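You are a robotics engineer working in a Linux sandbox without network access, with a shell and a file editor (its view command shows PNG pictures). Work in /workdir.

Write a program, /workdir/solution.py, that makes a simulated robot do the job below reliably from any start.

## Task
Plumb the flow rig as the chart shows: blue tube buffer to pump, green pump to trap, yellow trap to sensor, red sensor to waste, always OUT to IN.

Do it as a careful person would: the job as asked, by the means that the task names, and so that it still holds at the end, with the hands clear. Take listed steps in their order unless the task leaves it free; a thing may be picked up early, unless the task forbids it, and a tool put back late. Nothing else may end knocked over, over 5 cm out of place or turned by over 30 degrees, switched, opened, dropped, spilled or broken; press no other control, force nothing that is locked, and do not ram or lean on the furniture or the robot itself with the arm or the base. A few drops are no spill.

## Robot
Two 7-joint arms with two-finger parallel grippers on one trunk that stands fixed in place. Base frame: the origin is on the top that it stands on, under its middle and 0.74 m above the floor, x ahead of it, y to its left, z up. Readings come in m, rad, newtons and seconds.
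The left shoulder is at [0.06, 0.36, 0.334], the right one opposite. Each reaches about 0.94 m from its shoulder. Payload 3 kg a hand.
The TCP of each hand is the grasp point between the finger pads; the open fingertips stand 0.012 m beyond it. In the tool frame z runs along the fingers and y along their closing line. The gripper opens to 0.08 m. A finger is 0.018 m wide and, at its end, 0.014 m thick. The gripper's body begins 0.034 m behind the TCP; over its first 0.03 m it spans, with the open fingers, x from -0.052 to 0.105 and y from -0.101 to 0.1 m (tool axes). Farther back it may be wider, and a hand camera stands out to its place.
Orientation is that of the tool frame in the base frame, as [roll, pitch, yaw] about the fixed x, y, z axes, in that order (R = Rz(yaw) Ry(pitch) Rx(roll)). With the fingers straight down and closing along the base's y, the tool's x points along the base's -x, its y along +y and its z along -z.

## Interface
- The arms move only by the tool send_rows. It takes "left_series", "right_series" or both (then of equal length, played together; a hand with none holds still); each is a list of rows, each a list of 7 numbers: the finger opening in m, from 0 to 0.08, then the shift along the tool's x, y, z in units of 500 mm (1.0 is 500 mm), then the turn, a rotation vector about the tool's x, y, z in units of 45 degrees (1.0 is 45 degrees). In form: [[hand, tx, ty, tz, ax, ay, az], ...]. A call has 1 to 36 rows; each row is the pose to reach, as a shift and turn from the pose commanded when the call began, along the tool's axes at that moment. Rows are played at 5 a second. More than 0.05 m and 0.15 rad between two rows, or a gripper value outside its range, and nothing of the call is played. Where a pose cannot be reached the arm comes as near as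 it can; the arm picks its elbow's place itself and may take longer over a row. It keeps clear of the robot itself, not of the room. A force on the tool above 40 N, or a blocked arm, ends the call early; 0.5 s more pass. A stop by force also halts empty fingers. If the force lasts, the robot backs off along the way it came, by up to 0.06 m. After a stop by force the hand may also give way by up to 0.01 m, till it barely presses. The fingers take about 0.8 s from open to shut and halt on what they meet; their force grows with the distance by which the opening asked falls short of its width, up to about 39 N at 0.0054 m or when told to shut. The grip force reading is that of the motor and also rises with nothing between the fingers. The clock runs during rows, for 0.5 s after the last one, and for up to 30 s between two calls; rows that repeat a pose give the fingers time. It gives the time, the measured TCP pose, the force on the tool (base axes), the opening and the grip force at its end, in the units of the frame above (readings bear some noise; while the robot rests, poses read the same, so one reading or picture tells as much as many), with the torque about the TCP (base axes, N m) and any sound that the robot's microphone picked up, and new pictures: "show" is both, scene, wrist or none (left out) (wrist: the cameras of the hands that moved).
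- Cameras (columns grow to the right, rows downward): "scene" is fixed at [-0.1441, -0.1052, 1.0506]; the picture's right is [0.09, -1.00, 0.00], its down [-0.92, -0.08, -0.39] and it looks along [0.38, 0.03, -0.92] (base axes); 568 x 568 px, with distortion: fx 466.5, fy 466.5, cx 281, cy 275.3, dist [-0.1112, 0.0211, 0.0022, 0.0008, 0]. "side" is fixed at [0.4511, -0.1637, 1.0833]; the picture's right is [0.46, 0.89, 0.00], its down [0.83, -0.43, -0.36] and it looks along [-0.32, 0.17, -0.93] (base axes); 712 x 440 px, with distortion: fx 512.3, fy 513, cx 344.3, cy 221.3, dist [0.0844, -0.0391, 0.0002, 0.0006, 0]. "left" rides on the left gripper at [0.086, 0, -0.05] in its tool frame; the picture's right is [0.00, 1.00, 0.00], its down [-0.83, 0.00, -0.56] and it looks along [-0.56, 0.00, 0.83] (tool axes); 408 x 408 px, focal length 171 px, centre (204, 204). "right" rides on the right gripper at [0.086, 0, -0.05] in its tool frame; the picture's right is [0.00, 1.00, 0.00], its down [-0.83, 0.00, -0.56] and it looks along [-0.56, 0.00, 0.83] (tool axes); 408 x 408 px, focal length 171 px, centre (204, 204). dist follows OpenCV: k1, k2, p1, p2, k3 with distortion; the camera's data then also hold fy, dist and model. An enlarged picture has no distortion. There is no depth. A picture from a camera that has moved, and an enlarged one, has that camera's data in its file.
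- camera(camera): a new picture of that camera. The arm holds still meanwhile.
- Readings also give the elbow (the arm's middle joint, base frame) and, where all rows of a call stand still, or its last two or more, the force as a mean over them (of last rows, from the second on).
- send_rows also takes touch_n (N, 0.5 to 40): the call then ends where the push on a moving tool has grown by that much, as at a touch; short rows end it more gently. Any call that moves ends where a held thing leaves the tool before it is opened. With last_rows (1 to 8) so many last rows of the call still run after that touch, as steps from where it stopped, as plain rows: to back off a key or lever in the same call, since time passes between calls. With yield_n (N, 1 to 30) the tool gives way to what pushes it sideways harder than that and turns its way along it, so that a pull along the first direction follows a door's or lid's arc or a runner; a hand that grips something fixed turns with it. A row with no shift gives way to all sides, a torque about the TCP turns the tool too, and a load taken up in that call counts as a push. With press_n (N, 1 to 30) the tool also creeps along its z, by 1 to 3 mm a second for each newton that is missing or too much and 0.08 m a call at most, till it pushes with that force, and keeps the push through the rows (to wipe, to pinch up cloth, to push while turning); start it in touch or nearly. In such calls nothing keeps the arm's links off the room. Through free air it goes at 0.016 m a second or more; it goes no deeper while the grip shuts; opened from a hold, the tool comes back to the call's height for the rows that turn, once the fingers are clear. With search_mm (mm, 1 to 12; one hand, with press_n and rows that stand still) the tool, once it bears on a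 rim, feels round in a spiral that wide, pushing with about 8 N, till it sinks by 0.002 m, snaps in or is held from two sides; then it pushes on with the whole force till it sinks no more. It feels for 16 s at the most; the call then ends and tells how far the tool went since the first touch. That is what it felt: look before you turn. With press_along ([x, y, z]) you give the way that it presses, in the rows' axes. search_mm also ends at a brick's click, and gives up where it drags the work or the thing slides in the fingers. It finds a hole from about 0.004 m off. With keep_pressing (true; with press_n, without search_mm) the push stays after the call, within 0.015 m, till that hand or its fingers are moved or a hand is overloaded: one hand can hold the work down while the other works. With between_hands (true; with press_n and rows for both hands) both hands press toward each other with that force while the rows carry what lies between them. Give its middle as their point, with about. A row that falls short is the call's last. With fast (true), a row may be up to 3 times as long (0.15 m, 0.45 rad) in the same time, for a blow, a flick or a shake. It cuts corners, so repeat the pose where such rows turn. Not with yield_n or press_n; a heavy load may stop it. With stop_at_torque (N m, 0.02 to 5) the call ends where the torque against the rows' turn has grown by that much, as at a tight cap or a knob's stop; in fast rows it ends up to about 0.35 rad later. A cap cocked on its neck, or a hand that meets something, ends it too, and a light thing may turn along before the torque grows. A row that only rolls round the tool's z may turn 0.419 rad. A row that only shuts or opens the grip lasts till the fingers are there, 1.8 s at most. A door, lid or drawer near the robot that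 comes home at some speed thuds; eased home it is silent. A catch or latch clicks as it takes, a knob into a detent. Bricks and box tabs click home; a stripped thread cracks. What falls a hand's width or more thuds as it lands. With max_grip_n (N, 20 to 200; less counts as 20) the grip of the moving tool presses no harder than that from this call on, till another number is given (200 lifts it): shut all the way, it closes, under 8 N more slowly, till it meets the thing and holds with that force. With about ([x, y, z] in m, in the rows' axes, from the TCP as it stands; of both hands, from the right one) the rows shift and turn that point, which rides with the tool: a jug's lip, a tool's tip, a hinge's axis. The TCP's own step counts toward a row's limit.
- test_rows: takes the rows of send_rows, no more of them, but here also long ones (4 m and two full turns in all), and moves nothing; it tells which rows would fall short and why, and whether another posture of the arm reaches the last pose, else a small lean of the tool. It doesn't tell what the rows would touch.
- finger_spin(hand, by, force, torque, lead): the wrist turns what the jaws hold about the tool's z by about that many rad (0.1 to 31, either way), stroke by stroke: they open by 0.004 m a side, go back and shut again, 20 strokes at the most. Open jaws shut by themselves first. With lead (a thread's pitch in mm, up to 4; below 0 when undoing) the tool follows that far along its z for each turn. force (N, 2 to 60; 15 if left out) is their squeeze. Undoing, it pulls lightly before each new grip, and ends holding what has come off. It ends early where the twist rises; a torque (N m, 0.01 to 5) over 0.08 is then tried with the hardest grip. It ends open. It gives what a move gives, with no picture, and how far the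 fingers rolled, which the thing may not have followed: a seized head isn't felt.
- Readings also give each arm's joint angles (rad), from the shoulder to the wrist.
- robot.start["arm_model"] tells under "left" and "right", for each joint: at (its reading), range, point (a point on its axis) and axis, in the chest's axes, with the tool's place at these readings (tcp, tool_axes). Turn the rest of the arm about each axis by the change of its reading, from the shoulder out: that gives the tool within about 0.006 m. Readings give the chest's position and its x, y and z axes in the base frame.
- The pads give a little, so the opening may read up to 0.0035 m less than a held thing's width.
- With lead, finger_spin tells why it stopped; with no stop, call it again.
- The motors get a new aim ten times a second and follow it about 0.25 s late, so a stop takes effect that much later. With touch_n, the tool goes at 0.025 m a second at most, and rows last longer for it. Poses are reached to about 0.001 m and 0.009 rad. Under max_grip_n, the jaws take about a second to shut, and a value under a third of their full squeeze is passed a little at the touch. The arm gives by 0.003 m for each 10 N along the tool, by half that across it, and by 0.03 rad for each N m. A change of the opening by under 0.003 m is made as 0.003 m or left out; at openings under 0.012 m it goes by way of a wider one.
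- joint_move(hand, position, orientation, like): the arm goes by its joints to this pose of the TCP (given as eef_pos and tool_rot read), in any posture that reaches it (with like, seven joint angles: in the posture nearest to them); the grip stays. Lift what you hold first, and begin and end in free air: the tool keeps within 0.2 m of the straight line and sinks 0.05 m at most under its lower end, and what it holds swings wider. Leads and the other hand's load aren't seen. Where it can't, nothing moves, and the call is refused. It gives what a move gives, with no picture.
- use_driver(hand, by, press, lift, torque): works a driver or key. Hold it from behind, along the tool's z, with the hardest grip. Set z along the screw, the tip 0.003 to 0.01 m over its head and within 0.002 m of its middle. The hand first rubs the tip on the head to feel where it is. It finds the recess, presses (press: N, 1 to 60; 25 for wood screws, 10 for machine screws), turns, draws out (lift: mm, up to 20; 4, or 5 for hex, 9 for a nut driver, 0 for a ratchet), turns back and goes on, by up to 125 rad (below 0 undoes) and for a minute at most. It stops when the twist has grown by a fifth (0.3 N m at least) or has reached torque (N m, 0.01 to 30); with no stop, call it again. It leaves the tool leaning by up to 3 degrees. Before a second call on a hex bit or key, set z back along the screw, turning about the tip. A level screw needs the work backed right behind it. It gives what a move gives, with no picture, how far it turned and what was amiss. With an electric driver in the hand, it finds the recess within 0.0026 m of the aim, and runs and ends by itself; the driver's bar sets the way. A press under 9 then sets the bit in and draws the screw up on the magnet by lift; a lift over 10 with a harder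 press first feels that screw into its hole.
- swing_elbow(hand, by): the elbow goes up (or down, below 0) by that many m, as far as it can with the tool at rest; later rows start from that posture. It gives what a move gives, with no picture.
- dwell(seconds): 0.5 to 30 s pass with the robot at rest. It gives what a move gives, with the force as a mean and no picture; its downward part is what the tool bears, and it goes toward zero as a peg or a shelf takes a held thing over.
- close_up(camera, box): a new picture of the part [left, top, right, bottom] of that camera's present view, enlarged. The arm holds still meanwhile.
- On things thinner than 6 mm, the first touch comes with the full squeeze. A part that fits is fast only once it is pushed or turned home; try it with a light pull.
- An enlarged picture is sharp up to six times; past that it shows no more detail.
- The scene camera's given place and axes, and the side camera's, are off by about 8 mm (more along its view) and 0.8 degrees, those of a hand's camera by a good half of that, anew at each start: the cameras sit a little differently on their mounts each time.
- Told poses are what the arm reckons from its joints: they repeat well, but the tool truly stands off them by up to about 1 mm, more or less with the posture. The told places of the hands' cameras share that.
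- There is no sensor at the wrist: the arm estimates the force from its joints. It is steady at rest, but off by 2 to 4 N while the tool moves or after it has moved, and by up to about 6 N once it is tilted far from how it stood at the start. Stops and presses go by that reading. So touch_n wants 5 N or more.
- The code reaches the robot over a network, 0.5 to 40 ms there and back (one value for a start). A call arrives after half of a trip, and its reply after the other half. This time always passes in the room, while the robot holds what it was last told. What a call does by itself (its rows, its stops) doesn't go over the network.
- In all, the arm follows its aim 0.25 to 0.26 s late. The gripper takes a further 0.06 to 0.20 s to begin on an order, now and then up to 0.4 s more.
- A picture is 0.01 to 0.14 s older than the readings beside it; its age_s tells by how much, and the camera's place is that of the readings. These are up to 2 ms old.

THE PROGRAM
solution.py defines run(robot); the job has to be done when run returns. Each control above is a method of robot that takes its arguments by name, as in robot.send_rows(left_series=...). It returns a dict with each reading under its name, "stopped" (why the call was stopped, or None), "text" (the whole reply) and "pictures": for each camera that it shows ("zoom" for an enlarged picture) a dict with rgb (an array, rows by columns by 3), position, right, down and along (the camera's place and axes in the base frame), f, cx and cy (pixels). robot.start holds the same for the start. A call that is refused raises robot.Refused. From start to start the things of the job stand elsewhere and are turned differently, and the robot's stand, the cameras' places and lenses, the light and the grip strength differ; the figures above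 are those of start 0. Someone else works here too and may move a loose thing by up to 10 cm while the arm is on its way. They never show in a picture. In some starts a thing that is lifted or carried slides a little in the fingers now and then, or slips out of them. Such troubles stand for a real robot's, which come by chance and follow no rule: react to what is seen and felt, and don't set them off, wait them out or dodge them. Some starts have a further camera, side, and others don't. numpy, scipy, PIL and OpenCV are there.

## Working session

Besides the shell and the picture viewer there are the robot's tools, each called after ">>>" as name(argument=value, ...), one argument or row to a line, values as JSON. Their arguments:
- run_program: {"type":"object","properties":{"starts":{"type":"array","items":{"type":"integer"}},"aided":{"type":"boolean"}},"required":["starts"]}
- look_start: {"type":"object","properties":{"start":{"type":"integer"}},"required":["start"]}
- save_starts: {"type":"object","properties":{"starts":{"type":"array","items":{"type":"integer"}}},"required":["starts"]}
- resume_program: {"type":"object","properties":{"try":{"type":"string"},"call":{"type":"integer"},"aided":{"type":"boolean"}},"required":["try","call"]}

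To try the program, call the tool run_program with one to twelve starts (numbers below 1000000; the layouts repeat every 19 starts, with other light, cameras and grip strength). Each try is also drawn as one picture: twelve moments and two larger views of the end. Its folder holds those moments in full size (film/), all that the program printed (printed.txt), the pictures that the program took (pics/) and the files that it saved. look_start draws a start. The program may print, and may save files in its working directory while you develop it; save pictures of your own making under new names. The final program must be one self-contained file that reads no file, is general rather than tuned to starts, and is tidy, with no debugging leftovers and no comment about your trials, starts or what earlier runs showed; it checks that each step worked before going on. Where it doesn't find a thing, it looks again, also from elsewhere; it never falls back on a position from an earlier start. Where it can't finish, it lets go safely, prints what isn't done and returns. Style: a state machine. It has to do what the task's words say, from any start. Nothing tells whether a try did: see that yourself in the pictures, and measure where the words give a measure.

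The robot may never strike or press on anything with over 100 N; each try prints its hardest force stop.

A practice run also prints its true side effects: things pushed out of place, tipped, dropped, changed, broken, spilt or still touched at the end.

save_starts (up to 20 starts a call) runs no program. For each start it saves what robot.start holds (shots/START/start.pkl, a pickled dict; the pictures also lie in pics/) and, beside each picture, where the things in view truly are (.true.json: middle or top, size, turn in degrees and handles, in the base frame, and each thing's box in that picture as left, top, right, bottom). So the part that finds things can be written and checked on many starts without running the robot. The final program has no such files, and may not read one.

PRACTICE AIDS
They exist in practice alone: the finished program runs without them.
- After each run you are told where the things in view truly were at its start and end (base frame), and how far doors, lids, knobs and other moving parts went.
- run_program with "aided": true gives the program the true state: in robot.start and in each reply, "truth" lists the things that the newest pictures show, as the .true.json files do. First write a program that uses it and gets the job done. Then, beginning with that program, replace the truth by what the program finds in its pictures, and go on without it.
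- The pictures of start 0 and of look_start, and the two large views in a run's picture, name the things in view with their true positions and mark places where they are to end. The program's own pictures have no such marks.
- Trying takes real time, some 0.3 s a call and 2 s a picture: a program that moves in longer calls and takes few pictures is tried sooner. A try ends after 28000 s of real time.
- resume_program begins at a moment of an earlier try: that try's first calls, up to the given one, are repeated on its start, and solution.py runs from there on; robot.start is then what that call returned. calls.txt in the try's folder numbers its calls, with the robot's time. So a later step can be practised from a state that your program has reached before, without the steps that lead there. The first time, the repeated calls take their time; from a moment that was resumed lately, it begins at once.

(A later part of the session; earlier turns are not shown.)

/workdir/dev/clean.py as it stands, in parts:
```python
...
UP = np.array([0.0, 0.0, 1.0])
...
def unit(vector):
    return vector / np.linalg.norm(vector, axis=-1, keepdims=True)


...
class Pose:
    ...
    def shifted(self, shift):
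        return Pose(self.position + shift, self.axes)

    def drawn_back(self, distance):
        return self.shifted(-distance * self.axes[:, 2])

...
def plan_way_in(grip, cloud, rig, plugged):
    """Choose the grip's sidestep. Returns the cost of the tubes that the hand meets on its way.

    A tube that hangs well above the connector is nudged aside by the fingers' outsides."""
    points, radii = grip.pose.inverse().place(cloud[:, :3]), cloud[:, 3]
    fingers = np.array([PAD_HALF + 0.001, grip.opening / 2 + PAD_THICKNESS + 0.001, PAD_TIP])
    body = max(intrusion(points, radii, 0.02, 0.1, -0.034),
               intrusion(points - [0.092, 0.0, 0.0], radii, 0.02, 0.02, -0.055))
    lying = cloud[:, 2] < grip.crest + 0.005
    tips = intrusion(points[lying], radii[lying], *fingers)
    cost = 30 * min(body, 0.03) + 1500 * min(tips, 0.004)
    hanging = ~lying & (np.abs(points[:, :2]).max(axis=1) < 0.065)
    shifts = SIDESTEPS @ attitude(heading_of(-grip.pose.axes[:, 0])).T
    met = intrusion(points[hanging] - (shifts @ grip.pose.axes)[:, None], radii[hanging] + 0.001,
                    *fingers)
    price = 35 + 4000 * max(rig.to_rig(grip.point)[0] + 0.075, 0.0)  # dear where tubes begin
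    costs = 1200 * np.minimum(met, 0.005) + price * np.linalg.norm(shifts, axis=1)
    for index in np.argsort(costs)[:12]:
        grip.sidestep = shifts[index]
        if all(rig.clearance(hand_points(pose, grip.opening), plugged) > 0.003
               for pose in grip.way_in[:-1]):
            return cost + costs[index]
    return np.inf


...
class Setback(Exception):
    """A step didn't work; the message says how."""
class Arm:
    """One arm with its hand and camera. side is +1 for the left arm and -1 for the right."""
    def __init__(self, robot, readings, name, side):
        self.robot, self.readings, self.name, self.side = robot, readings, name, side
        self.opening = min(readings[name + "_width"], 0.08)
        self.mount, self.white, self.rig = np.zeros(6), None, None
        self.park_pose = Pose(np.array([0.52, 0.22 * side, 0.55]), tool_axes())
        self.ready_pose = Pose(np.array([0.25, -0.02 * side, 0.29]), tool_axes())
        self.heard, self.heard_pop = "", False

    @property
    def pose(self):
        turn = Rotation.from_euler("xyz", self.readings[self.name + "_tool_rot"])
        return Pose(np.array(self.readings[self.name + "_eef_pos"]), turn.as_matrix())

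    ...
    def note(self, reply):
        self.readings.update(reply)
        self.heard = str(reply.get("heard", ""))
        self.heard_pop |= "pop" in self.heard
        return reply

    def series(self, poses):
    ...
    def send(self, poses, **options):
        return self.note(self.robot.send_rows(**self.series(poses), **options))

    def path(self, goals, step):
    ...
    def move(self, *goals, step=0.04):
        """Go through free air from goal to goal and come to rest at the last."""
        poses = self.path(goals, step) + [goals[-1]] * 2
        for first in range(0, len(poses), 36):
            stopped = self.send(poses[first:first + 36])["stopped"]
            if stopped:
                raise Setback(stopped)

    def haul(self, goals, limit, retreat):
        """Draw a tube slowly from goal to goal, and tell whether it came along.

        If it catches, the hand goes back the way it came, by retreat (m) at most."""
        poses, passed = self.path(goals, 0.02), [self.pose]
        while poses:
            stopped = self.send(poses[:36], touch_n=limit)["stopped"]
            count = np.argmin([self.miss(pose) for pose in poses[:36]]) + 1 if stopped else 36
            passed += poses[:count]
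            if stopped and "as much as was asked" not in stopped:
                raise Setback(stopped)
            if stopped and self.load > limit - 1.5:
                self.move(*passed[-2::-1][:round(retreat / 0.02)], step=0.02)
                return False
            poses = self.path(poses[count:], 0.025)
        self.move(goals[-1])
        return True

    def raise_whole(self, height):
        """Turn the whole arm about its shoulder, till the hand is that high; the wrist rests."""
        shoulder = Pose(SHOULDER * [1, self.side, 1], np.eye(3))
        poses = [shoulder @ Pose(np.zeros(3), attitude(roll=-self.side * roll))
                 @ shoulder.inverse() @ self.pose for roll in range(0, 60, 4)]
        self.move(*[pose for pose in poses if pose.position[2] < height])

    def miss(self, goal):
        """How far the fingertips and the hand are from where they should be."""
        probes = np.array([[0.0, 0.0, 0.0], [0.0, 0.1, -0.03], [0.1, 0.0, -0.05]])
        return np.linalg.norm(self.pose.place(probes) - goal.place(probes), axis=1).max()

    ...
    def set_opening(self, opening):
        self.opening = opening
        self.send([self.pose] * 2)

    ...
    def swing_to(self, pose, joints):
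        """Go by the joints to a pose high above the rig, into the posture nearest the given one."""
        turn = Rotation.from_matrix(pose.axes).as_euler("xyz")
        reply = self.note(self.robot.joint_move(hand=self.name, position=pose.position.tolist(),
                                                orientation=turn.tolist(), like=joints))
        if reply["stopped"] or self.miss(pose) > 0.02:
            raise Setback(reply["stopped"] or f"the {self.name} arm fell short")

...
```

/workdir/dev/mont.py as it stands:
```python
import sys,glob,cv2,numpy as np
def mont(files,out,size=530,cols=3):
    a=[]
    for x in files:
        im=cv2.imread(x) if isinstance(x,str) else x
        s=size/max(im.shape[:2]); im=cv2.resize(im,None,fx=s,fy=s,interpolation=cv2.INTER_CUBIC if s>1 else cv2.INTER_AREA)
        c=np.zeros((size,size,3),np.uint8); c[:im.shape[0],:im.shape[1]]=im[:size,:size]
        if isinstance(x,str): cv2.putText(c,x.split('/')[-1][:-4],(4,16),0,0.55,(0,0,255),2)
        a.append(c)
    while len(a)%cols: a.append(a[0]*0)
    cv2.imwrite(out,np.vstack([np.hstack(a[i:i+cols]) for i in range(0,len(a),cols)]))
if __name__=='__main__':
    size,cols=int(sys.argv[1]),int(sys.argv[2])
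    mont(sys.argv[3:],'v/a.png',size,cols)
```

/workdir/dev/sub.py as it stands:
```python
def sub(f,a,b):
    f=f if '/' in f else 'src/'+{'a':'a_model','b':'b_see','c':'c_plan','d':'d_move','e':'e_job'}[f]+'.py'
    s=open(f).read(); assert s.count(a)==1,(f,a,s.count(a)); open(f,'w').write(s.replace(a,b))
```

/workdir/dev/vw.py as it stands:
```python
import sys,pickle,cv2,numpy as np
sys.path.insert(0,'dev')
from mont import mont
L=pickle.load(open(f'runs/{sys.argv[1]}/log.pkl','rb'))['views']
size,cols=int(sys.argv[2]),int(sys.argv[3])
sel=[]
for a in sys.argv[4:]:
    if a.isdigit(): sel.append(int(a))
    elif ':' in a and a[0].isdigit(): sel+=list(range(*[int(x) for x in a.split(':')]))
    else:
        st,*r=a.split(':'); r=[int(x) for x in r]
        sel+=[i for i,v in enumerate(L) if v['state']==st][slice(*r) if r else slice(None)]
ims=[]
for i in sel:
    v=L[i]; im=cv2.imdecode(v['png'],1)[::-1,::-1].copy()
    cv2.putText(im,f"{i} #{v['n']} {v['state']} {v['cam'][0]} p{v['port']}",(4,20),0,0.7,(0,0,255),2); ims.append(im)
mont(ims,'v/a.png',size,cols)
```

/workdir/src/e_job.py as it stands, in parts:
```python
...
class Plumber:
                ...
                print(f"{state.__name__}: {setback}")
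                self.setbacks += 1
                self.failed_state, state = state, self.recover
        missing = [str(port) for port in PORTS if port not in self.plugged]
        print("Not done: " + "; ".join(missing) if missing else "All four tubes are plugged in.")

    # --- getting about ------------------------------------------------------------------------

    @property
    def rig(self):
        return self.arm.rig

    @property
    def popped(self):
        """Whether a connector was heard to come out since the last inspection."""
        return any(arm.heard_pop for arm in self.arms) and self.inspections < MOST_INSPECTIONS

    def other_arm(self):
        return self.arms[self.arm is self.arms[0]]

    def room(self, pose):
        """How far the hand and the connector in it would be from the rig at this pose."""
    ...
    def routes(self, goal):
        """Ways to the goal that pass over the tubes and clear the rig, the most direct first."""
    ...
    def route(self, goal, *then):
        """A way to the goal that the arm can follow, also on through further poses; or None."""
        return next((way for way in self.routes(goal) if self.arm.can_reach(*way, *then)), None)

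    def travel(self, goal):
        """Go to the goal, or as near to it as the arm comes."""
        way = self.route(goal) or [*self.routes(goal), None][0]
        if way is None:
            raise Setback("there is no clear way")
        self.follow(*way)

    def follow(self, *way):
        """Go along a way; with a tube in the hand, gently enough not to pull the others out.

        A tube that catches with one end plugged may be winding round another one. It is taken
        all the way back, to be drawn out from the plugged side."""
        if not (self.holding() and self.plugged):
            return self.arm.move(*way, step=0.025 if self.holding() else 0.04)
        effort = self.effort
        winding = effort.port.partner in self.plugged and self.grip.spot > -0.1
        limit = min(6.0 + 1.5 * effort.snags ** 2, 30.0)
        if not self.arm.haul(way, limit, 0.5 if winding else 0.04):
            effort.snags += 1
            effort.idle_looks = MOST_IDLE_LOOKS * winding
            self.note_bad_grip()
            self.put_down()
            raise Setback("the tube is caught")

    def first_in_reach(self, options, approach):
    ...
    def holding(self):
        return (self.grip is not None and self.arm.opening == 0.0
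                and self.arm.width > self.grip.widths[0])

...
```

View /workdir/v/a.png

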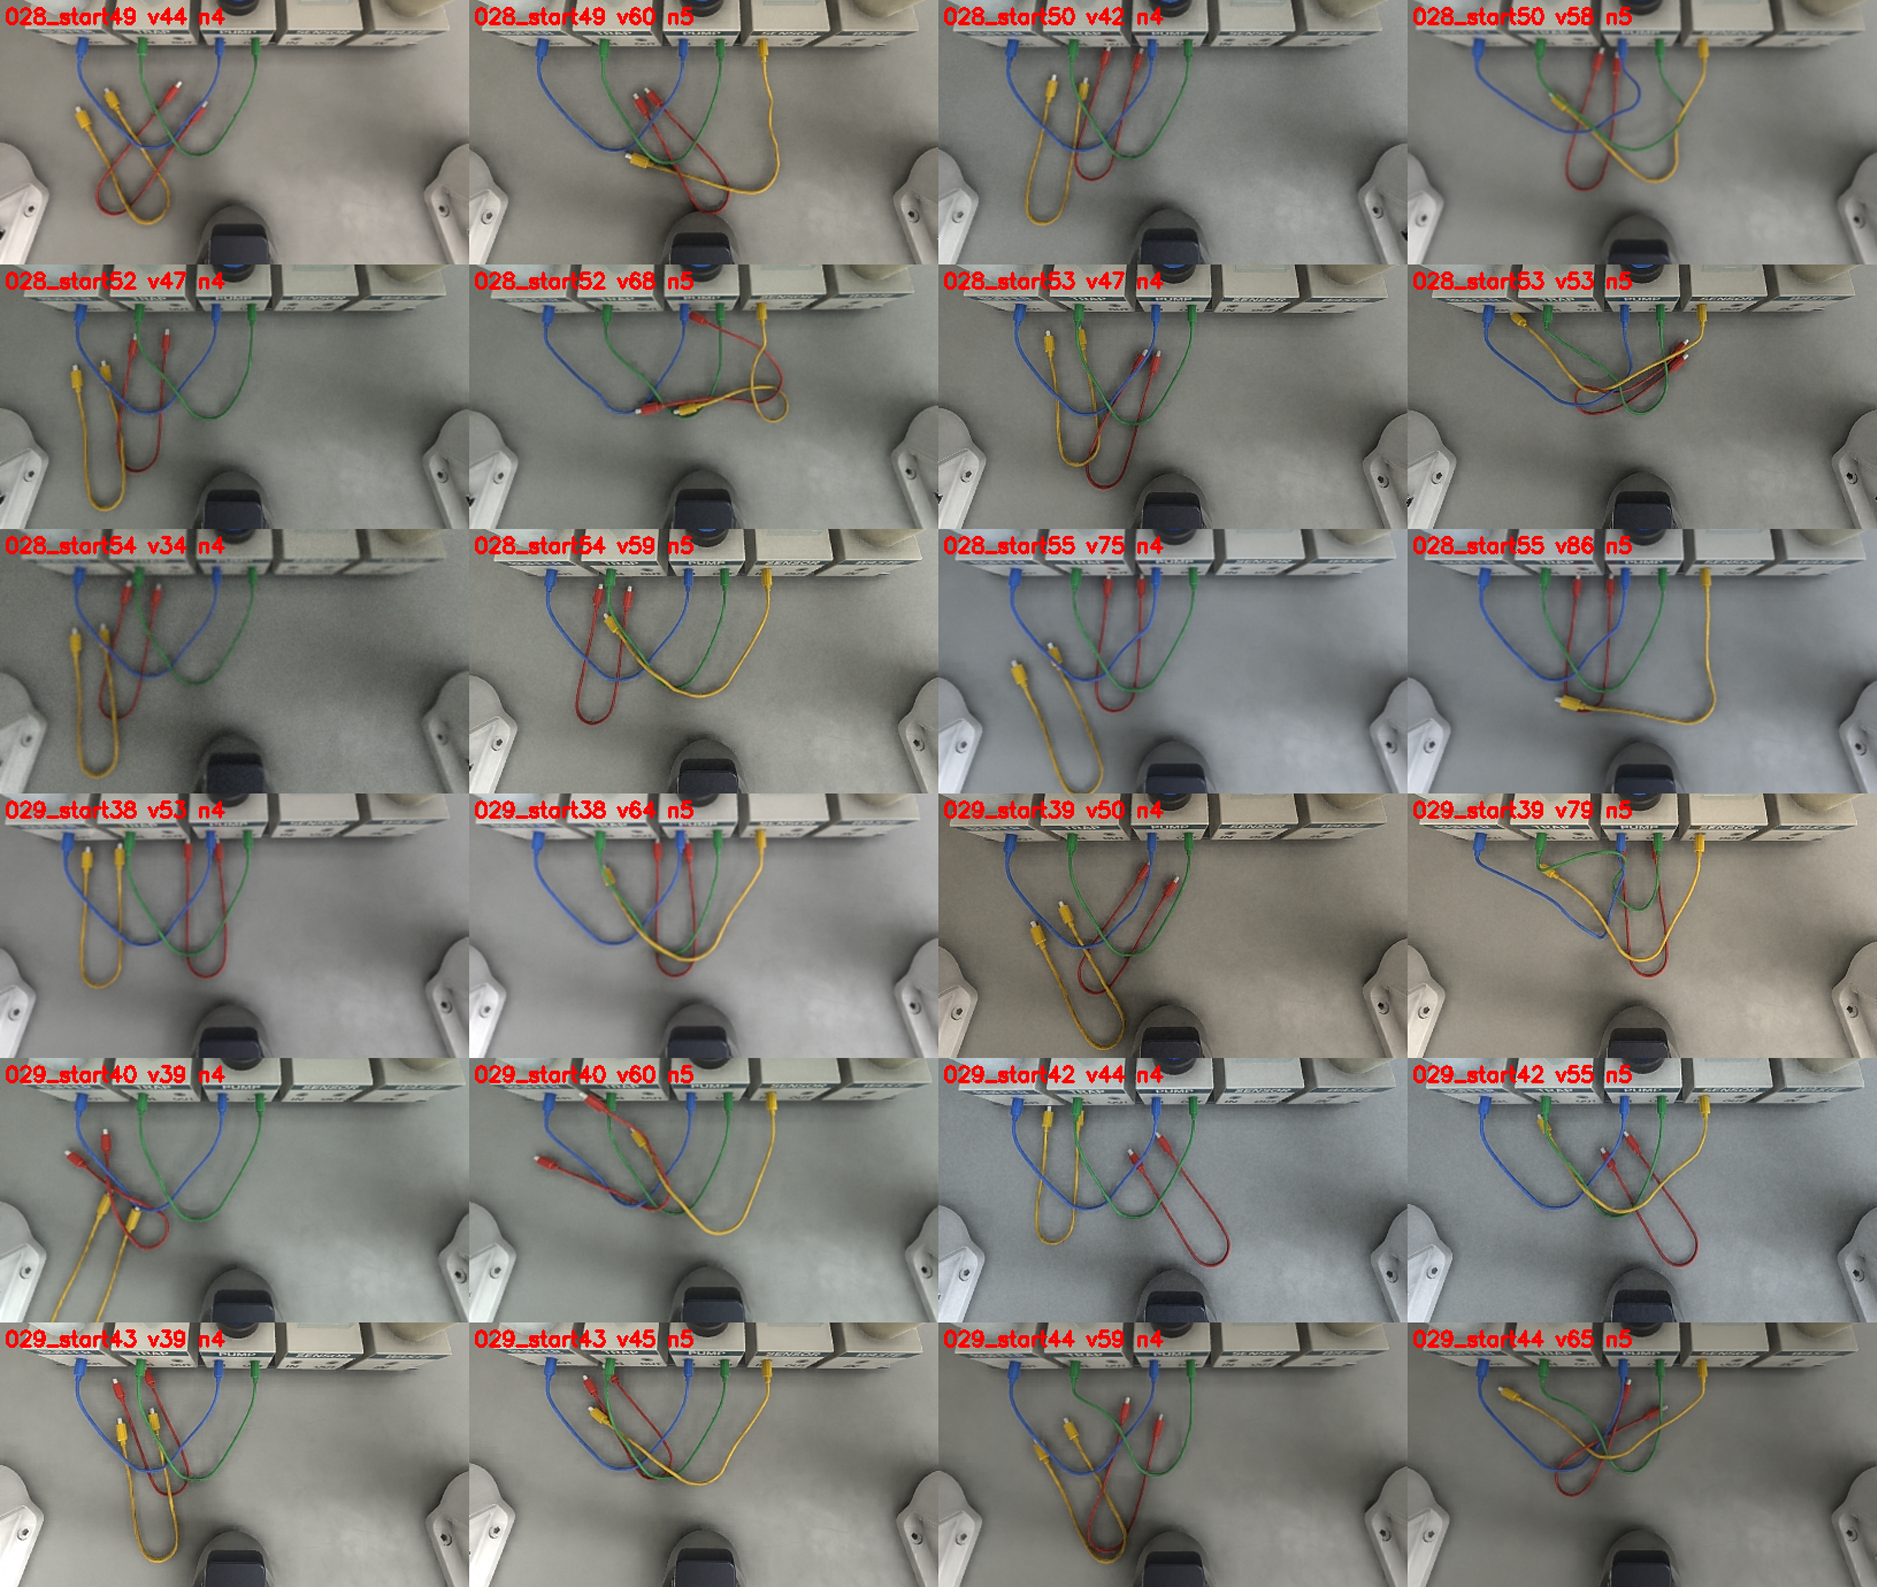

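```bash
cd /workdir && cat dev/sh.py; python3 dev/sh.py 029_start38 655 700 q | cut -c1-330 | head -70
```

```text
import sys,re
f=f'runs/{sys.argv[1]}/dev.txt'; a=int(sys.argv[2]); b=int(sys.argv[3]); mode=sys.argv[4] if len(sys.argv)>4 else ''
n=0;st=''
for l in open(f):
    l=l.rstrip(); m=re.match(r'\s+#(\d+)',l)
    if m: n=int(m[1])
    if l and not l.startswith(" "): st=l.split()[0]
    if not a<=n<=b: continue
    if 'cpu' in l or l.startswith(('CHOOSE_','HOVER','SURVEY')): continue
    if m and 'view' in l and st not in('AIM','SEEK','HOVER'): continue
    if m and 'view' not in l and st in('SEEK','SURVEY','INSPECT','FIND_THE_RIG') and 'short' not in l and 'stopped' not in l and 'heard' not in l and 'f' not in mode: continue
    if 'test no' in l and 't' not in mode: continue
    l=re.sub(r' +',' ',l).replace('hand out of reach, approached as far as the arm can','SHORT').replace('the commanded pose is now the measured one','').replace(' tube in','').replace("(the readings are from after the stop)",'').replace('send ','').replace("['touch_n']",'T').replace("['press_n']",'P').replace('tool went since the first touch','went')
    l=re.sub(r'(stops so far|hardest press)[^|]*','',l); l=re.sub(r' ey \S+','',l); l=l if 'q' in mode else re.sub(r' q \[[^]]*\]','',l)
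    print(l[:250])
 #655 view 128
TAKE blue PUMP IN left
 #656 778.0 l T p [0.227 0.0547 0.0516] [-34. 13.1 0. ] F [1.2, -0.7, 0.0] w 0.0273 q [ 0.9 0.2 -0. 2.7 -1.8 0.1 2.1] 
 #657 779.3 l p [0.227 0.0546 0.0517] [-34. 12.7 0.2] F [1.6, -0.8, -0.2] w 0.0027 q [ 0.9 0.2 -0. 2.7 -1.8 0.1 2. ] 
 #658 780.8 l T p [0.2222 0.0578 0.0746] [-34. 12.7 0.2] F [1.0, -2.4, -0.7] w 0.0027 q [ 0.9 0.1 -0. 2.8 -1.5 0.1 1.8] 
 #659 781.9 l p [0.2225 0.0572 0.0747] [-34. 12.7 0.2] F [0.5, -1.8, -0.9] w 0.0027 q [ 0.9 0.1 -0. 2.8 -1.5 0.1 1.8] 
LAY_OUT blue PUMP IN left
 #685 790.8 l T p [0.1725 0.1049 0.0417] [-14.6 22.8 0.3] F [1.3, -1.7, 1.0] w 0.0027 q [ 1.7 0.4 -0. 3. 0.9 -0.5 0.6] 
 #686 791.9 l p [0.1727 0.1053 0.0408] [-14.8 22.8 -0.5] F [1.1, -0.7, -0.4] w 0.0027 q [ 1.7 0.4 0. 3. 0.9 -0.5 0.6] 
 #687 793.8 l T p [0.1722 0.1056 0.0185] [-15.1 22.9 0.5] F [2.7, -0.1, 2.1] w 0.0027 q [ 1.7 0.5 -0. 3. 0.8 -0.6 0.7] | stopped in row 6 (left hand): the force on the tool changed by as much as was asked; the commanded pose now lies on the row's lin
 #688 794.9 l p [0.1721 0.1056 0.0186] [-15.1 22.9 0.5] F [1.8, -0.5, 0.1] w 0.0177 q [ 1.7 0.5 -0. 3. 0.8 -0.6 0.7] 
 #689 796.4 l p [0.1628 0.108 0.0402] [-15.1 22.9 0.5] F [0.8, -0.3, -0.3] w 0.0177 q [ 1.8 0.4 -0. 3. 0.9 -0.5 0.6] 
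 end [0.2384 0.0289 0.0065]
SEEK blue PUMP IN left
 #696 797.7 l p [0.1629 0.108 0.0893] [-15.1 22.9 0.7] F [1.1, -1.0, -1.2] w 0.0798 q [ 1.9 0.2 -0.1 3. 1.6 -0.4 -0. ] left SHORT: row 2 (row 2: the arm would meet the robot's body; short by 0.02 m and 0.0 rad) | 
 #697 view 129
```

```bash
cd /workdir && grep -n -A40 '#689 ' runs/029_start38/dev.txt | cut -c1-300 | head -80; grep -c "doesn't come up" runs/02*/dev.txt | grep -v ':0'
```

```text
822:    #689 796.4 send l  p [0.1628 0.108  0.0402] [-15.1  22.9   0.5] F [0.8, -0.3, -0.3] w 0.0177 q [ 1.8  0.4 -0.   3.   0.9 -0.5  0.6] ey 0.166 stops so far: 3
823-  end [0.2384 0.0289 0.0065]
824-SEEK blue tube in PUMP IN left
825-      test no: row 1, 2 (row 1: the arm would meet the robot's body; short by 0.02 m and 0.0 rad; another posture of 
826-      test no: row 1, 2, 3 (row 1: the arm would meet the robot's body; short by 0.02 m and 0.0 rad; another posture 
827-      test no: row 1, 2, 3 (row 1: the arm would meet the robot's body; short by 0.02 m and 0.0 rad; another posture 
828-      test no: row 2 (row 2: the arm would meet the robot's body; short by 0.212 m and 0.768 rad; another posture of 
829-      test no: row 2 (row 2: the arm would meet the robot's body; short by 0.147 m and 0.349 rad; another posture of 
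830-      test no: row 2 (row 2: the arm would meet the robot's body; short by 0.149 m and 0.593 rad; another posture of 
831-    #696 797.7 send l  p [0.1629 0.108  0.0893] [-15.1  22.9   0.7] F [1.1, -1.0, -1.2] w 0.0798 q [ 1.9  0.2 -0.1  3.   1.6 -0.4 -0. ] ey 0.2271 left hand out of reach, approached as far as the arm can: row 2 (row 2: the arm would meet the robot's body; short by 0.02 m and 0.0 rad) | stops so f
832-    #697 view 129
833-      test no: row 1, 2 (row 1: the arm would meet the robot's body; short by 0.021 m and 0.0 rad; another posture of
834-      test no: row 1, 2, 3 (row 1: the arm would meet the robot's body; short by 0.021 m and 0.0 rad; another posture
835-      test no: row 1, 2, 3 (row 1: the arm would meet the robot's body; short by 0.021 m and 0.0 rad; another posture
836-      test no: row 1 (row 1: the arm would meet the robot's body; short by 0.253 m and 0.489 rad; another posture of 
837-      test no: row 1, 2 (row 1: the arm would meet the robot's body; short by 0.157 m and 0.367 rad; another posture 
838-      test no: row 1, 2 (row 1: the arm would meet the robot's body; short by 0.159 m and 0.628 rad; another posture 
839-    #704 798.9 send l  p [0.1628 0.1079 0.0895] [-15.1  22.9   0.7] F [1.0, -0.8, -0.9] w 0.0798 q [ 1.9  0.2 -0.1  3.   1.6 -0.4 -0. ] ey 0.2271 left hand out of reach, approached as far as the arm can: row 1 (row 1: the arm would meet the robot's body; short by 0.021 m and 0.0 rad) | stops so 
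840-    #705 799.8 send l  p [0.1628 0.1049 0.0925] [-14.8  22.8   0. ] F [1.6, -0.1, -0.5] w 0.0798 q [ 1.9  0.2 -0.1  3.   1.6 -0.4 -0. ] ey 0.231 left hand out of reach, approached as far as the arm can: row 2 (row 2: the arm would meet the robot's body; short by 0.02 m and 0.052 rad) | stops so 
841-  SETBACK the hand doesn't come up
842-RECOVER blue tube in PUMP IN left
843-    #706 800.8 send l  p [0.1628 0.1049 0.0924] [-14.8  22.8   0. ] F [1.6, -0.2, -0.5] w 0.0798 q [ 1.9  0.2 -0.1  3.   1.6 -0.4 -0. ] ey 0.231 stops so far: 3
844-    #707 801.5 send l  p [0.1627 0.1049 0.0924] [-14.8  22.8   0. ] F [1.6, -0.1, -0.6] w 0.0798 q [ 1.9  0.2 -0.1  3.   1.6 -0.4 -0. ] ey 0.231 left hand out of reach, approached as far as the arm can: row 1 (row 1: the arm would meet the robot's body; short by 0.015 m and 0.0 rad) | stops so f
845-SEEK blue tube in PUMP IN left
846-      test no: row 1, 2 (row 1: the arm would meet the robot's body; short by 0.018 m and 0.0 rad; another posture of
847-      test no: row 1, 2, 3 (row 1: the arm would meet the robot's body; short by 0.018 m and 0.0 rad; another posture
848-      test no: row 1, 2, 3 (row 1: the arm would meet the robot's body; short by 0.018 m and 0.0 rad; another posture
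849-      test no: row 1 (row 1: the arm would meet the robot's body; short by 0.249 m and 0.471 rad; another posture of 
850-      test no: row 1, 2 (row 1: the arm would meet the robot's body; short by 0.155 m and 0.367 rad; another posture 
851-      test no: row 1, 2 (row 1: the arm would meet the robot's body; short by 0.157 m and 0.628 rad; another posture 
852-    #714 802.4 send l  p [0.1628 0.1049 0.0924] [-14.8  22.8   0. ] F [1.6, 0.0, -0.6] w 0.0798 q [ 1.9  0.2 -0.1  3.   1.6 -0.4 -0. ] ey 0.231 left hand out of reach, approached as far as the arm can: row 1 (row 1: the arm would meet the robot's body; short by 0.018 m and 0.0 rad) | stops so fa
853-    #715 803.3 send l  p [0.1627 0.1049 0.0924] [-14.8  22.8   0. ] F [1.5, -0.1, -0.7] w 0.0798 q [ 1.9  0.2 -0.1  3.   1.6 -0.4 -0. ] ey 0.231 left hand out of reach, approached as far as the arm can: row 2 (row 2: the arm would meet the robot's body; short by 0.025 m and 0.07 rad) | stops so 
854-  SETBACK the hand doesn't come up
855-RECOVER blue tube in PUMP IN left
856-    #716 804.2 send l  p [0.1628 0.1049 0.0924] [-14.8  22.8   0. ] F [1.5, -0.1, -0.6] w 0.0798 q [ 1.9  0.2 -0.1  3.   1.6 -0.4 -0. ] ey 0.231 stops so far: 3
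857-    #717 805.0 send l  p [0.1627 0.1049 0.0924] [-14.8  22.8   0. ] F [1.5, -0.1, -0.5] w 0.0798 q [ 1.9  0.2 -0.1  3.   1.6 -0.4 -0. ] ey 0.231 left hand out of reach, approached as far as the arm can: row 1 (row 1: the arm would meet the robot's body; short by 0.015 m and 0.0 rad) | stops so f
858-SEEK blue tube in PUMP IN left
859-      test no: row 1, 2 (row 1: the arm would meet the robot's body; short by 0.018 m and 0.0 rad; another posture of
860-      test no: row 1, 2, 3 (row 1: the arm would meet the robot's body; short by 0.018 m and 0.0 rad; another posture
861-      test no: row 1, 2, 3 (row 1: the arm would meet the robot's body; short by 0.018 m and 0.0 rad; another posture
862-      test no: row 1 (row 1: the arm would meet the robot's body; short by 0.249 m and 0.471 rad; another posture of 
runs/021_start24/dev.txt:33
runs/024_start36/dev.txt:1
runs/028_start49/dev.txt:9
runs/028_start50/dev.txt:17
runs/028_start52/dev.txt:16
runs/028_start54/dev.txt:10
runs/029_start38/dev.txt:33
```

```bash
cd /workdir && python3 dev/sh.py 029_start38 462 482 f | cut -c1-220; ls dev; grep -n "^47[5-9]\|^48[0-2]" runs/029_start38/calls.txt | cut -c1-150; python3 dev/vw.py 029_start38 600 3 87 88 89
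```

```text
 #464 565.2 r p [0.168 0.0237 0.0591] [19.3 6.8 -0.1] F [0.9, 0.9, 1.2] w 0.0246 
 #465 view 88
 fit yellow [ 0.1 0.6 -0.1] -0.2 0.87
TAKE yellow TRAP OUT right
 #466 568.8 r T p [0.1955 0.0334 0.0198] [19.3 7.3 -0. ] F [-0.5, 1.0, 0.7] w 0.0246 
 #467 570.0 r p [0.1954 0.0334 0.0198] [19.3 7.3 -0. ] F [-0.5, 1.1, 0.6] w 0.0117 
 #468 571.5 r T p [0.1922 0.0323 0.0436] [19.3 7.3 -0. ] F [0.9, 0.6, 1.7] w 0.0117 
 #469 572.6 r p [0.1923 0.0324 0.0437] [19.3 7.3 -0. ] F [0.8, 0.7, 1.7] w 0.0117 
CARRY yellow TRAP OUT right
 #471 578.0 r T p [0.2351 0.0864 0.0548] [ 0.3 20.6 -0.2] F [1.3, 0.6, 1.6] w 0.0117 
 #472 579.1 r p [0.2337 0.0868 0.0547] [ 0.3 20.6 -0.2] F [1.3, 0.3, 2.8] w 0.0117 
AIM yellow TRAP OUT right
 #473 view 89
 held (array([3.1, 0.6, 0.4]), 4) true (array([ 0.8, 0.2, -0.1]), 4)
 #475 581.8 r p [0.2398 0.0864 0.0549] [-0.2 18.8 0.4] F [0.0, 0.9, 1.4] w 0.0117 
PRESS yellow TRAP OUT right
 #476 586.2 r P p [0.2576 0.0863 0.0557] [-0. 16.5 0.4] F [1.0, 0.8, 0.9] w 0.0117 the right went: [0.009, -0.0001, 0.0006] | heard: snap | | stopped in row 3 (right hand): it sank and bears again, or is held from two si
 #477 587.6 r p [0.2575 0.0863 0.0557] [ 0. 16.1 0.2] F [0.9, 1.7, 2.6] w 0.0303 
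 #478 588.9 r p [0.2509 0.0861 0.0776] [-0.1 16.1 0.3] F [0.0, -1.1, -0.8] w 0.0309 
SEEK red SENSOR OUT right
 #480 591.2 r p [0.2593 0.0012 0.2417] [ 0.2 -19.5 -0.1] F [0.0, 0.3, 1.7] w 0.0801 heard: pop | 
 #481 view 90
ba.py
ba0.pkl
body.py
body2.py
body3.py
build.sh
chk.py
clean.py
dec.py
e1.py
e10.py
e11.py
e2.py
e3.py
e4.py
e5.py
e6.py
e7.py
e8.py
e9.py
g.py
geo.py
gs.py
ik.py
kin.py
lay.py
ld.py
lib.py
mont.py
ov.py
post.py
r14.py
reach.py
reachfit.py
seat.py
sh.py
slide.py
sub.py
sum.py
t1.py
t2.py
t3.py
t4.py
t5.py
t6.py
t7.py
t8.py
t_see.py
top.py
vw.py
wrap.py
x_hoist.py
x_pull.py
x_reach.py
x_up.py
475:475 581.8 s send_rows
476:476 586.2 s send_rows
477:477 587.6 s send_rows
478:478 588.9 s send_rows
479:479 588.9 s test_rows
480:480 591.2 s send_rows
481:481 591.3 s camera
482:482 591.5 s test_rows
```

View /workdir/v/a.png

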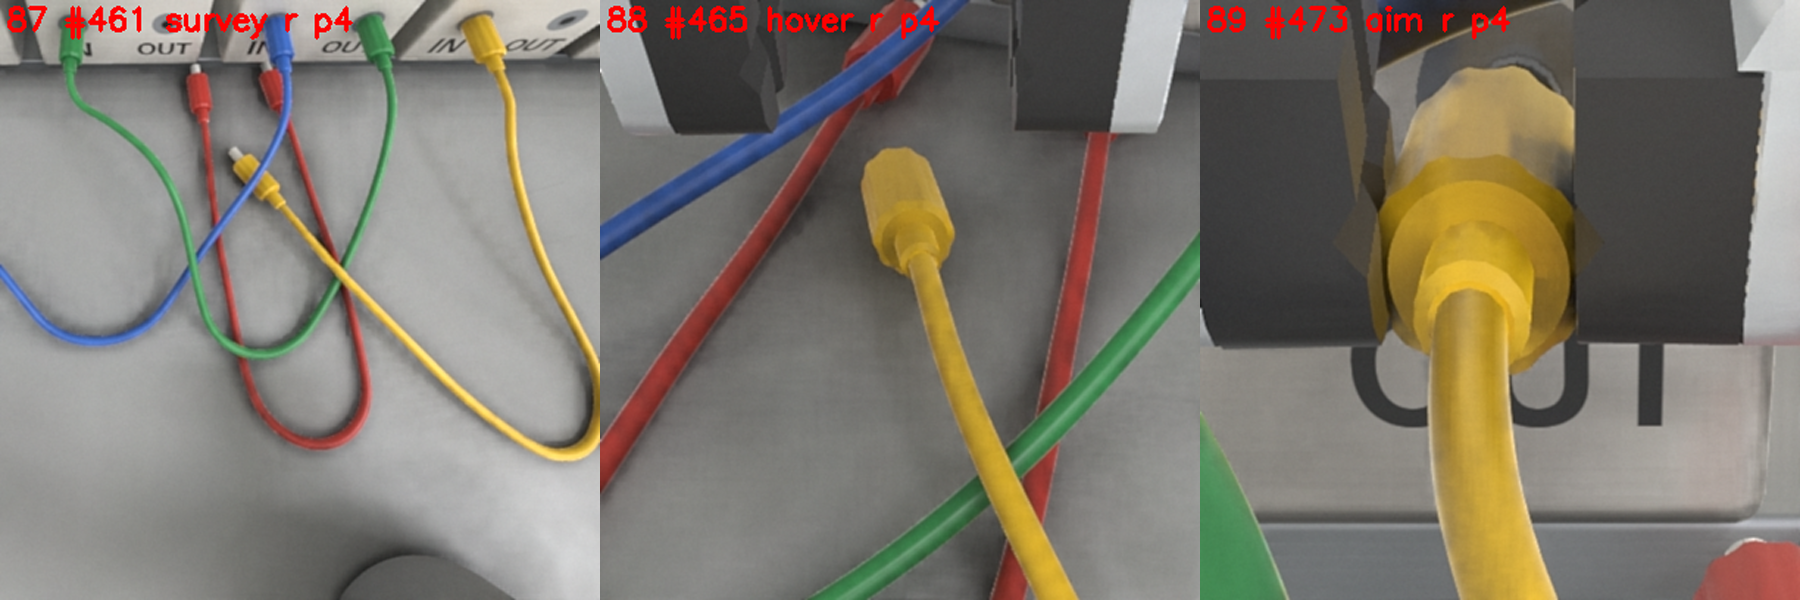

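```bash
cd /workdir && cat dev/x_up.py; cat > dev/x_hook.py <<'EOF'

def run(robot):
    rd = dict(robot.start); arm = Arm(robot, rd, 'right', -1); arm.white = np.ones(3)
    ims = []
    def shot():
        ims.append(robot.camera(camera='right')['pictures']['right']['rgb'][::-1, ::-1, ::-1])
        print(arm.pose.position.round(3), arm.width, rd['right_contact_force'], rd['right_ft_torque'], arm.heard)
    shot()
    arm.set_opening(0.031); shot()
    for k in range(7):
        goal = arm.pose.drawn_back(0.012) if k < 2 else arm.pose.shifted(0.012 * UP)
        arm.move(goal, step=0.006); shot()
    cv2.imwrite('m.png', np.vstack([np.hstack(ims[i:i + 3]) for i in (0, 3, 6)]))
EOF
cat dev/clean.py dev/x_hook.py > solution.py
```

```text
def run(robot):
    p = Plumber(robot); arm = p.arm = p.arms[1]; arm.rig = Rig(0.28, 0, 0, 0); arm.opening = 0.08
    print(arm.pose.position, arm.readings['right_joint angles'])
    arm.raise_whole(0.31)
    print(arm.pose.position, arm.readings['right_joint angles'], arm.readings['text'][-200:])
    p.come_up()
    print(arm.pose.position, arm.readings['right_joint angles'], arm.twisted)
```

>>> resume_program(
  try="029_start38",
  call=476,
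)

```text
start 38: the program ran to its end; ended at 598 s after 17 calls; force stops 0; side effects: none; picture: runs/030_start38/film.png
truly, at the start (base frame, m): yellow tube middle [0.148, 0.188, 0.003]; yellow connector middle [0.249, 0.223, 0.007], turned -84.0 degrees; yellow connector middle [0.254, 0.173, 0.007], turned -84.0 degrees; red tube middle [0.149, 0.017, 0.003]; red connector middle [0.247, 0.064, 0.007], turned -75.0 degrees; red connector middle [0.253, 0.018, 0.007], turned -75.0 degrees; blue tube middle [0.14, -0.062, 0.003]; blue connector middle [0.248, -0.047, 0.007], turned -92.0 degrees; blue connector middle [0.239, -0.093, 0.007], turned -94.0 degrees; green tube middle [0.035, -0.101, 0.004]; green connector middle [0.134, -0.059, 0.007], turned -80.0 degrees; green connector middle [0.141, -0.112, 0.007], turned -82.0 degrees; plumbing chart middle [0.519, 0.045, 0.133], turned -86.0 degrees
truly, at the end (base frame, m): yellow tube middle [0.175, 0.003, 0.025]; yellow connector middle [0.268, 0.086, 0.046], turned -90.0 degrees; yellow connector middle [0.268, -0.086, 0.046], turned -90.0 degrees; red tube middle [0.158, 0.032, 0.003]; red connector middle [0.261, 0.064, 0.007], turned -88.0 degrees; red connector middle [0.263, 0.016, 0.007], turned -83.0 degrees; blue tube middle [0.168, 0.141, 0.025]; blue connector middle [0.269, 0.224, 0.047], turned -89.0 degrees; blue connector middle [0.17, 0.02, 0.007], turned -132.0 degrees; green tube middle [0.178, 0.05, 0.031]; green connector middle [0.268, 0.138, 0.047], turned -90.0 degrees; green connector middle [0.269, -0.026, 0.047], turned -90.0 degrees; plumbing chart middle [0.519, 0.045, 0.133], turned -86.0 degrees
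[0.258 0.086 0.056] 0.0117 [1.0, 0.8, 0.9] [0.01, 0.24, 0.0] 
[0.258 0.086 0.056] 0.0294 [1.0, 1.7, 2.5] [0.01, 0.29, -0.18] 
[0.254 0.086 0.067] 0.0297 [-0.2, -1.4, 0.6] [0.19, 0.08, -0.07] 
[0.25  0.086 0.078] 0.0297 [-2.0, -0.4, -0.9] [0.06, -0.08, 0.02] 
[0.251 0.086 0.089] 0.03 [-1.0, -2.1, -5.3] [0.04, 0.02, -0.17] 
[0.251 0.085 0.1  ] 0.0303 [-2.1, -2.4, -5.3] [0.22, 0.08, -0.22] 
[0.251 0.085 0.111] 0.0297 [-4.2, -3.1, -7.6] [0.37, -0.04, -0.16] 
[0.251 0.087 0.126] 0.0306 [2.2, 2.5, 0.4] [-0.11, 0.02, -0.2] pop
[0.251 0.087 0.138] 0.0306 [2.7, 2.5, 1.6] [-0.1, 0.08, -0.27]
```

View /workdir/runs/030_start38/m.png

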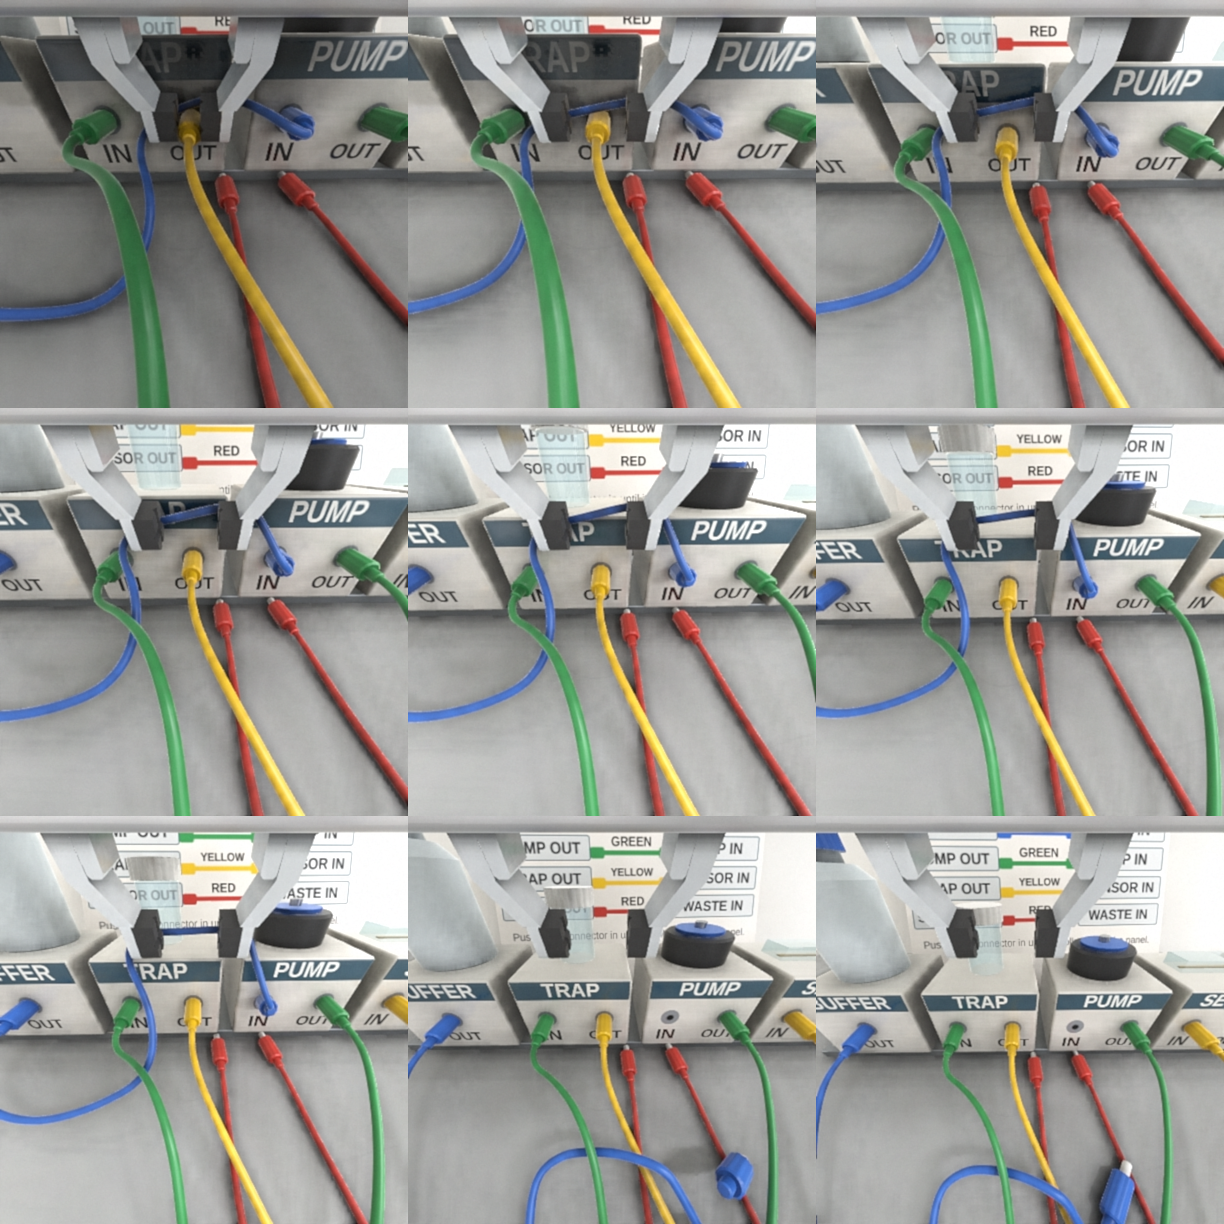

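```bash
cd /workdir && cp -r src src_029 && python3 - <<'EOF'
exec(open('dev/sub.py').read())
# --- trail and retrace
sub('d','''        self.heard, self.heard_pop = "", False
''','''        self.heard, self.heard_pop = "", False
        self.trail, self.pull = [], np.zeros(3)  # poses passed; the force of the last catch
''')
sub('d','''        return self.note(self.robot.send_rows(**self.series(poses), **options))
''','''        reply = self.note(self.robot.send_rows(**self.series(poses), **options))
        self.trail += poses if self.miss(poses[-1]) < 0.01 else [self.pose]
        return reply
''')
sub('d','''            if stopped and self.load > limit - 1.5:
''','''            self.pull = np.array(self.readings[self.name + "_contact_force"])
            if stopped and np.linalg.norm(self.pull) > limit - 1.5:
''')
sub('d','''    @property
    def load(self):
        return np.linalg.norm(self.readings[self.name + "_contact_force"])

''','')
sub('d','''    def raise_whole(self, height):''','''    def retrace(self, height):
        """Go back the way the hand came, leaving out its dips, till it is that high."""
        poses = [pose for pose in reversed(self.trail) if pose.position[2] > 0.07]
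        lower = list(itertools.takewhile(lambda pose: pose.position[2] < height, poses))
        if len(lower) < len(poses):
            self.set_opening(0.02)
            self.move(*poses[:len(lower) + 1])

    def raise_whole(self, height):''')
sub('d','''        turn = Rotation.from_matrix(pose.axes).as_euler("xyz")
        reply''','''        turn, self.trail = Rotation.from_matrix(pose.axes).as_euler("xyz"), []
        reply''')
sub('e','''        """Go to the goal, or as near to it as the arm comes."""
        way = self.route(goal) or [*self.routes(goal), None][0]
        if way is None:
            raise Setback("there is no clear way")
        self.follow(*way)
''','''        """Go to the goal, or as near to it as the arm comes.

        An empty hand rises from among the tubes gently, and gives way to one that clings to it."""
        arm = self.arm
        rising = self.plugged and not self.holding() and arm.pose.position[2] < 0.085
        for limit in (6.0, 6.0, 7.0, 8.0, 15.0):
            way = self.route(goal)
            if way is None and not self.holding() and arm.pose.position[2] < 0.15:
                opening = arm.opening
                arm.retrace(0.15)
                arm.opening, rising, way = opening, False, self.route(goal)
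            way = way or [*self.routes(goal), None][0]
            if way is None:
                raise Setback("there is no clear way")
            if not rising:
                return self.follow(*way)
            if arm.haul(way, limit, 0.02):
                return None
            aside = arm.pose.shifted(0.025 * unit(arm.pull * [1, 1, 0] - 2.0 * self.rig.inward))
            if self.room(aside) > 0.0:
                arm.move(aside, step=0.012)
        raise Setback("a tube clings to the hand")
''')
# --- sidesteps
sub('c','''    price = 35 + 4000''','''    price = 150 + 4000''')
EOF
grep -n "load" src/*.py
```

```text
(no output)
```

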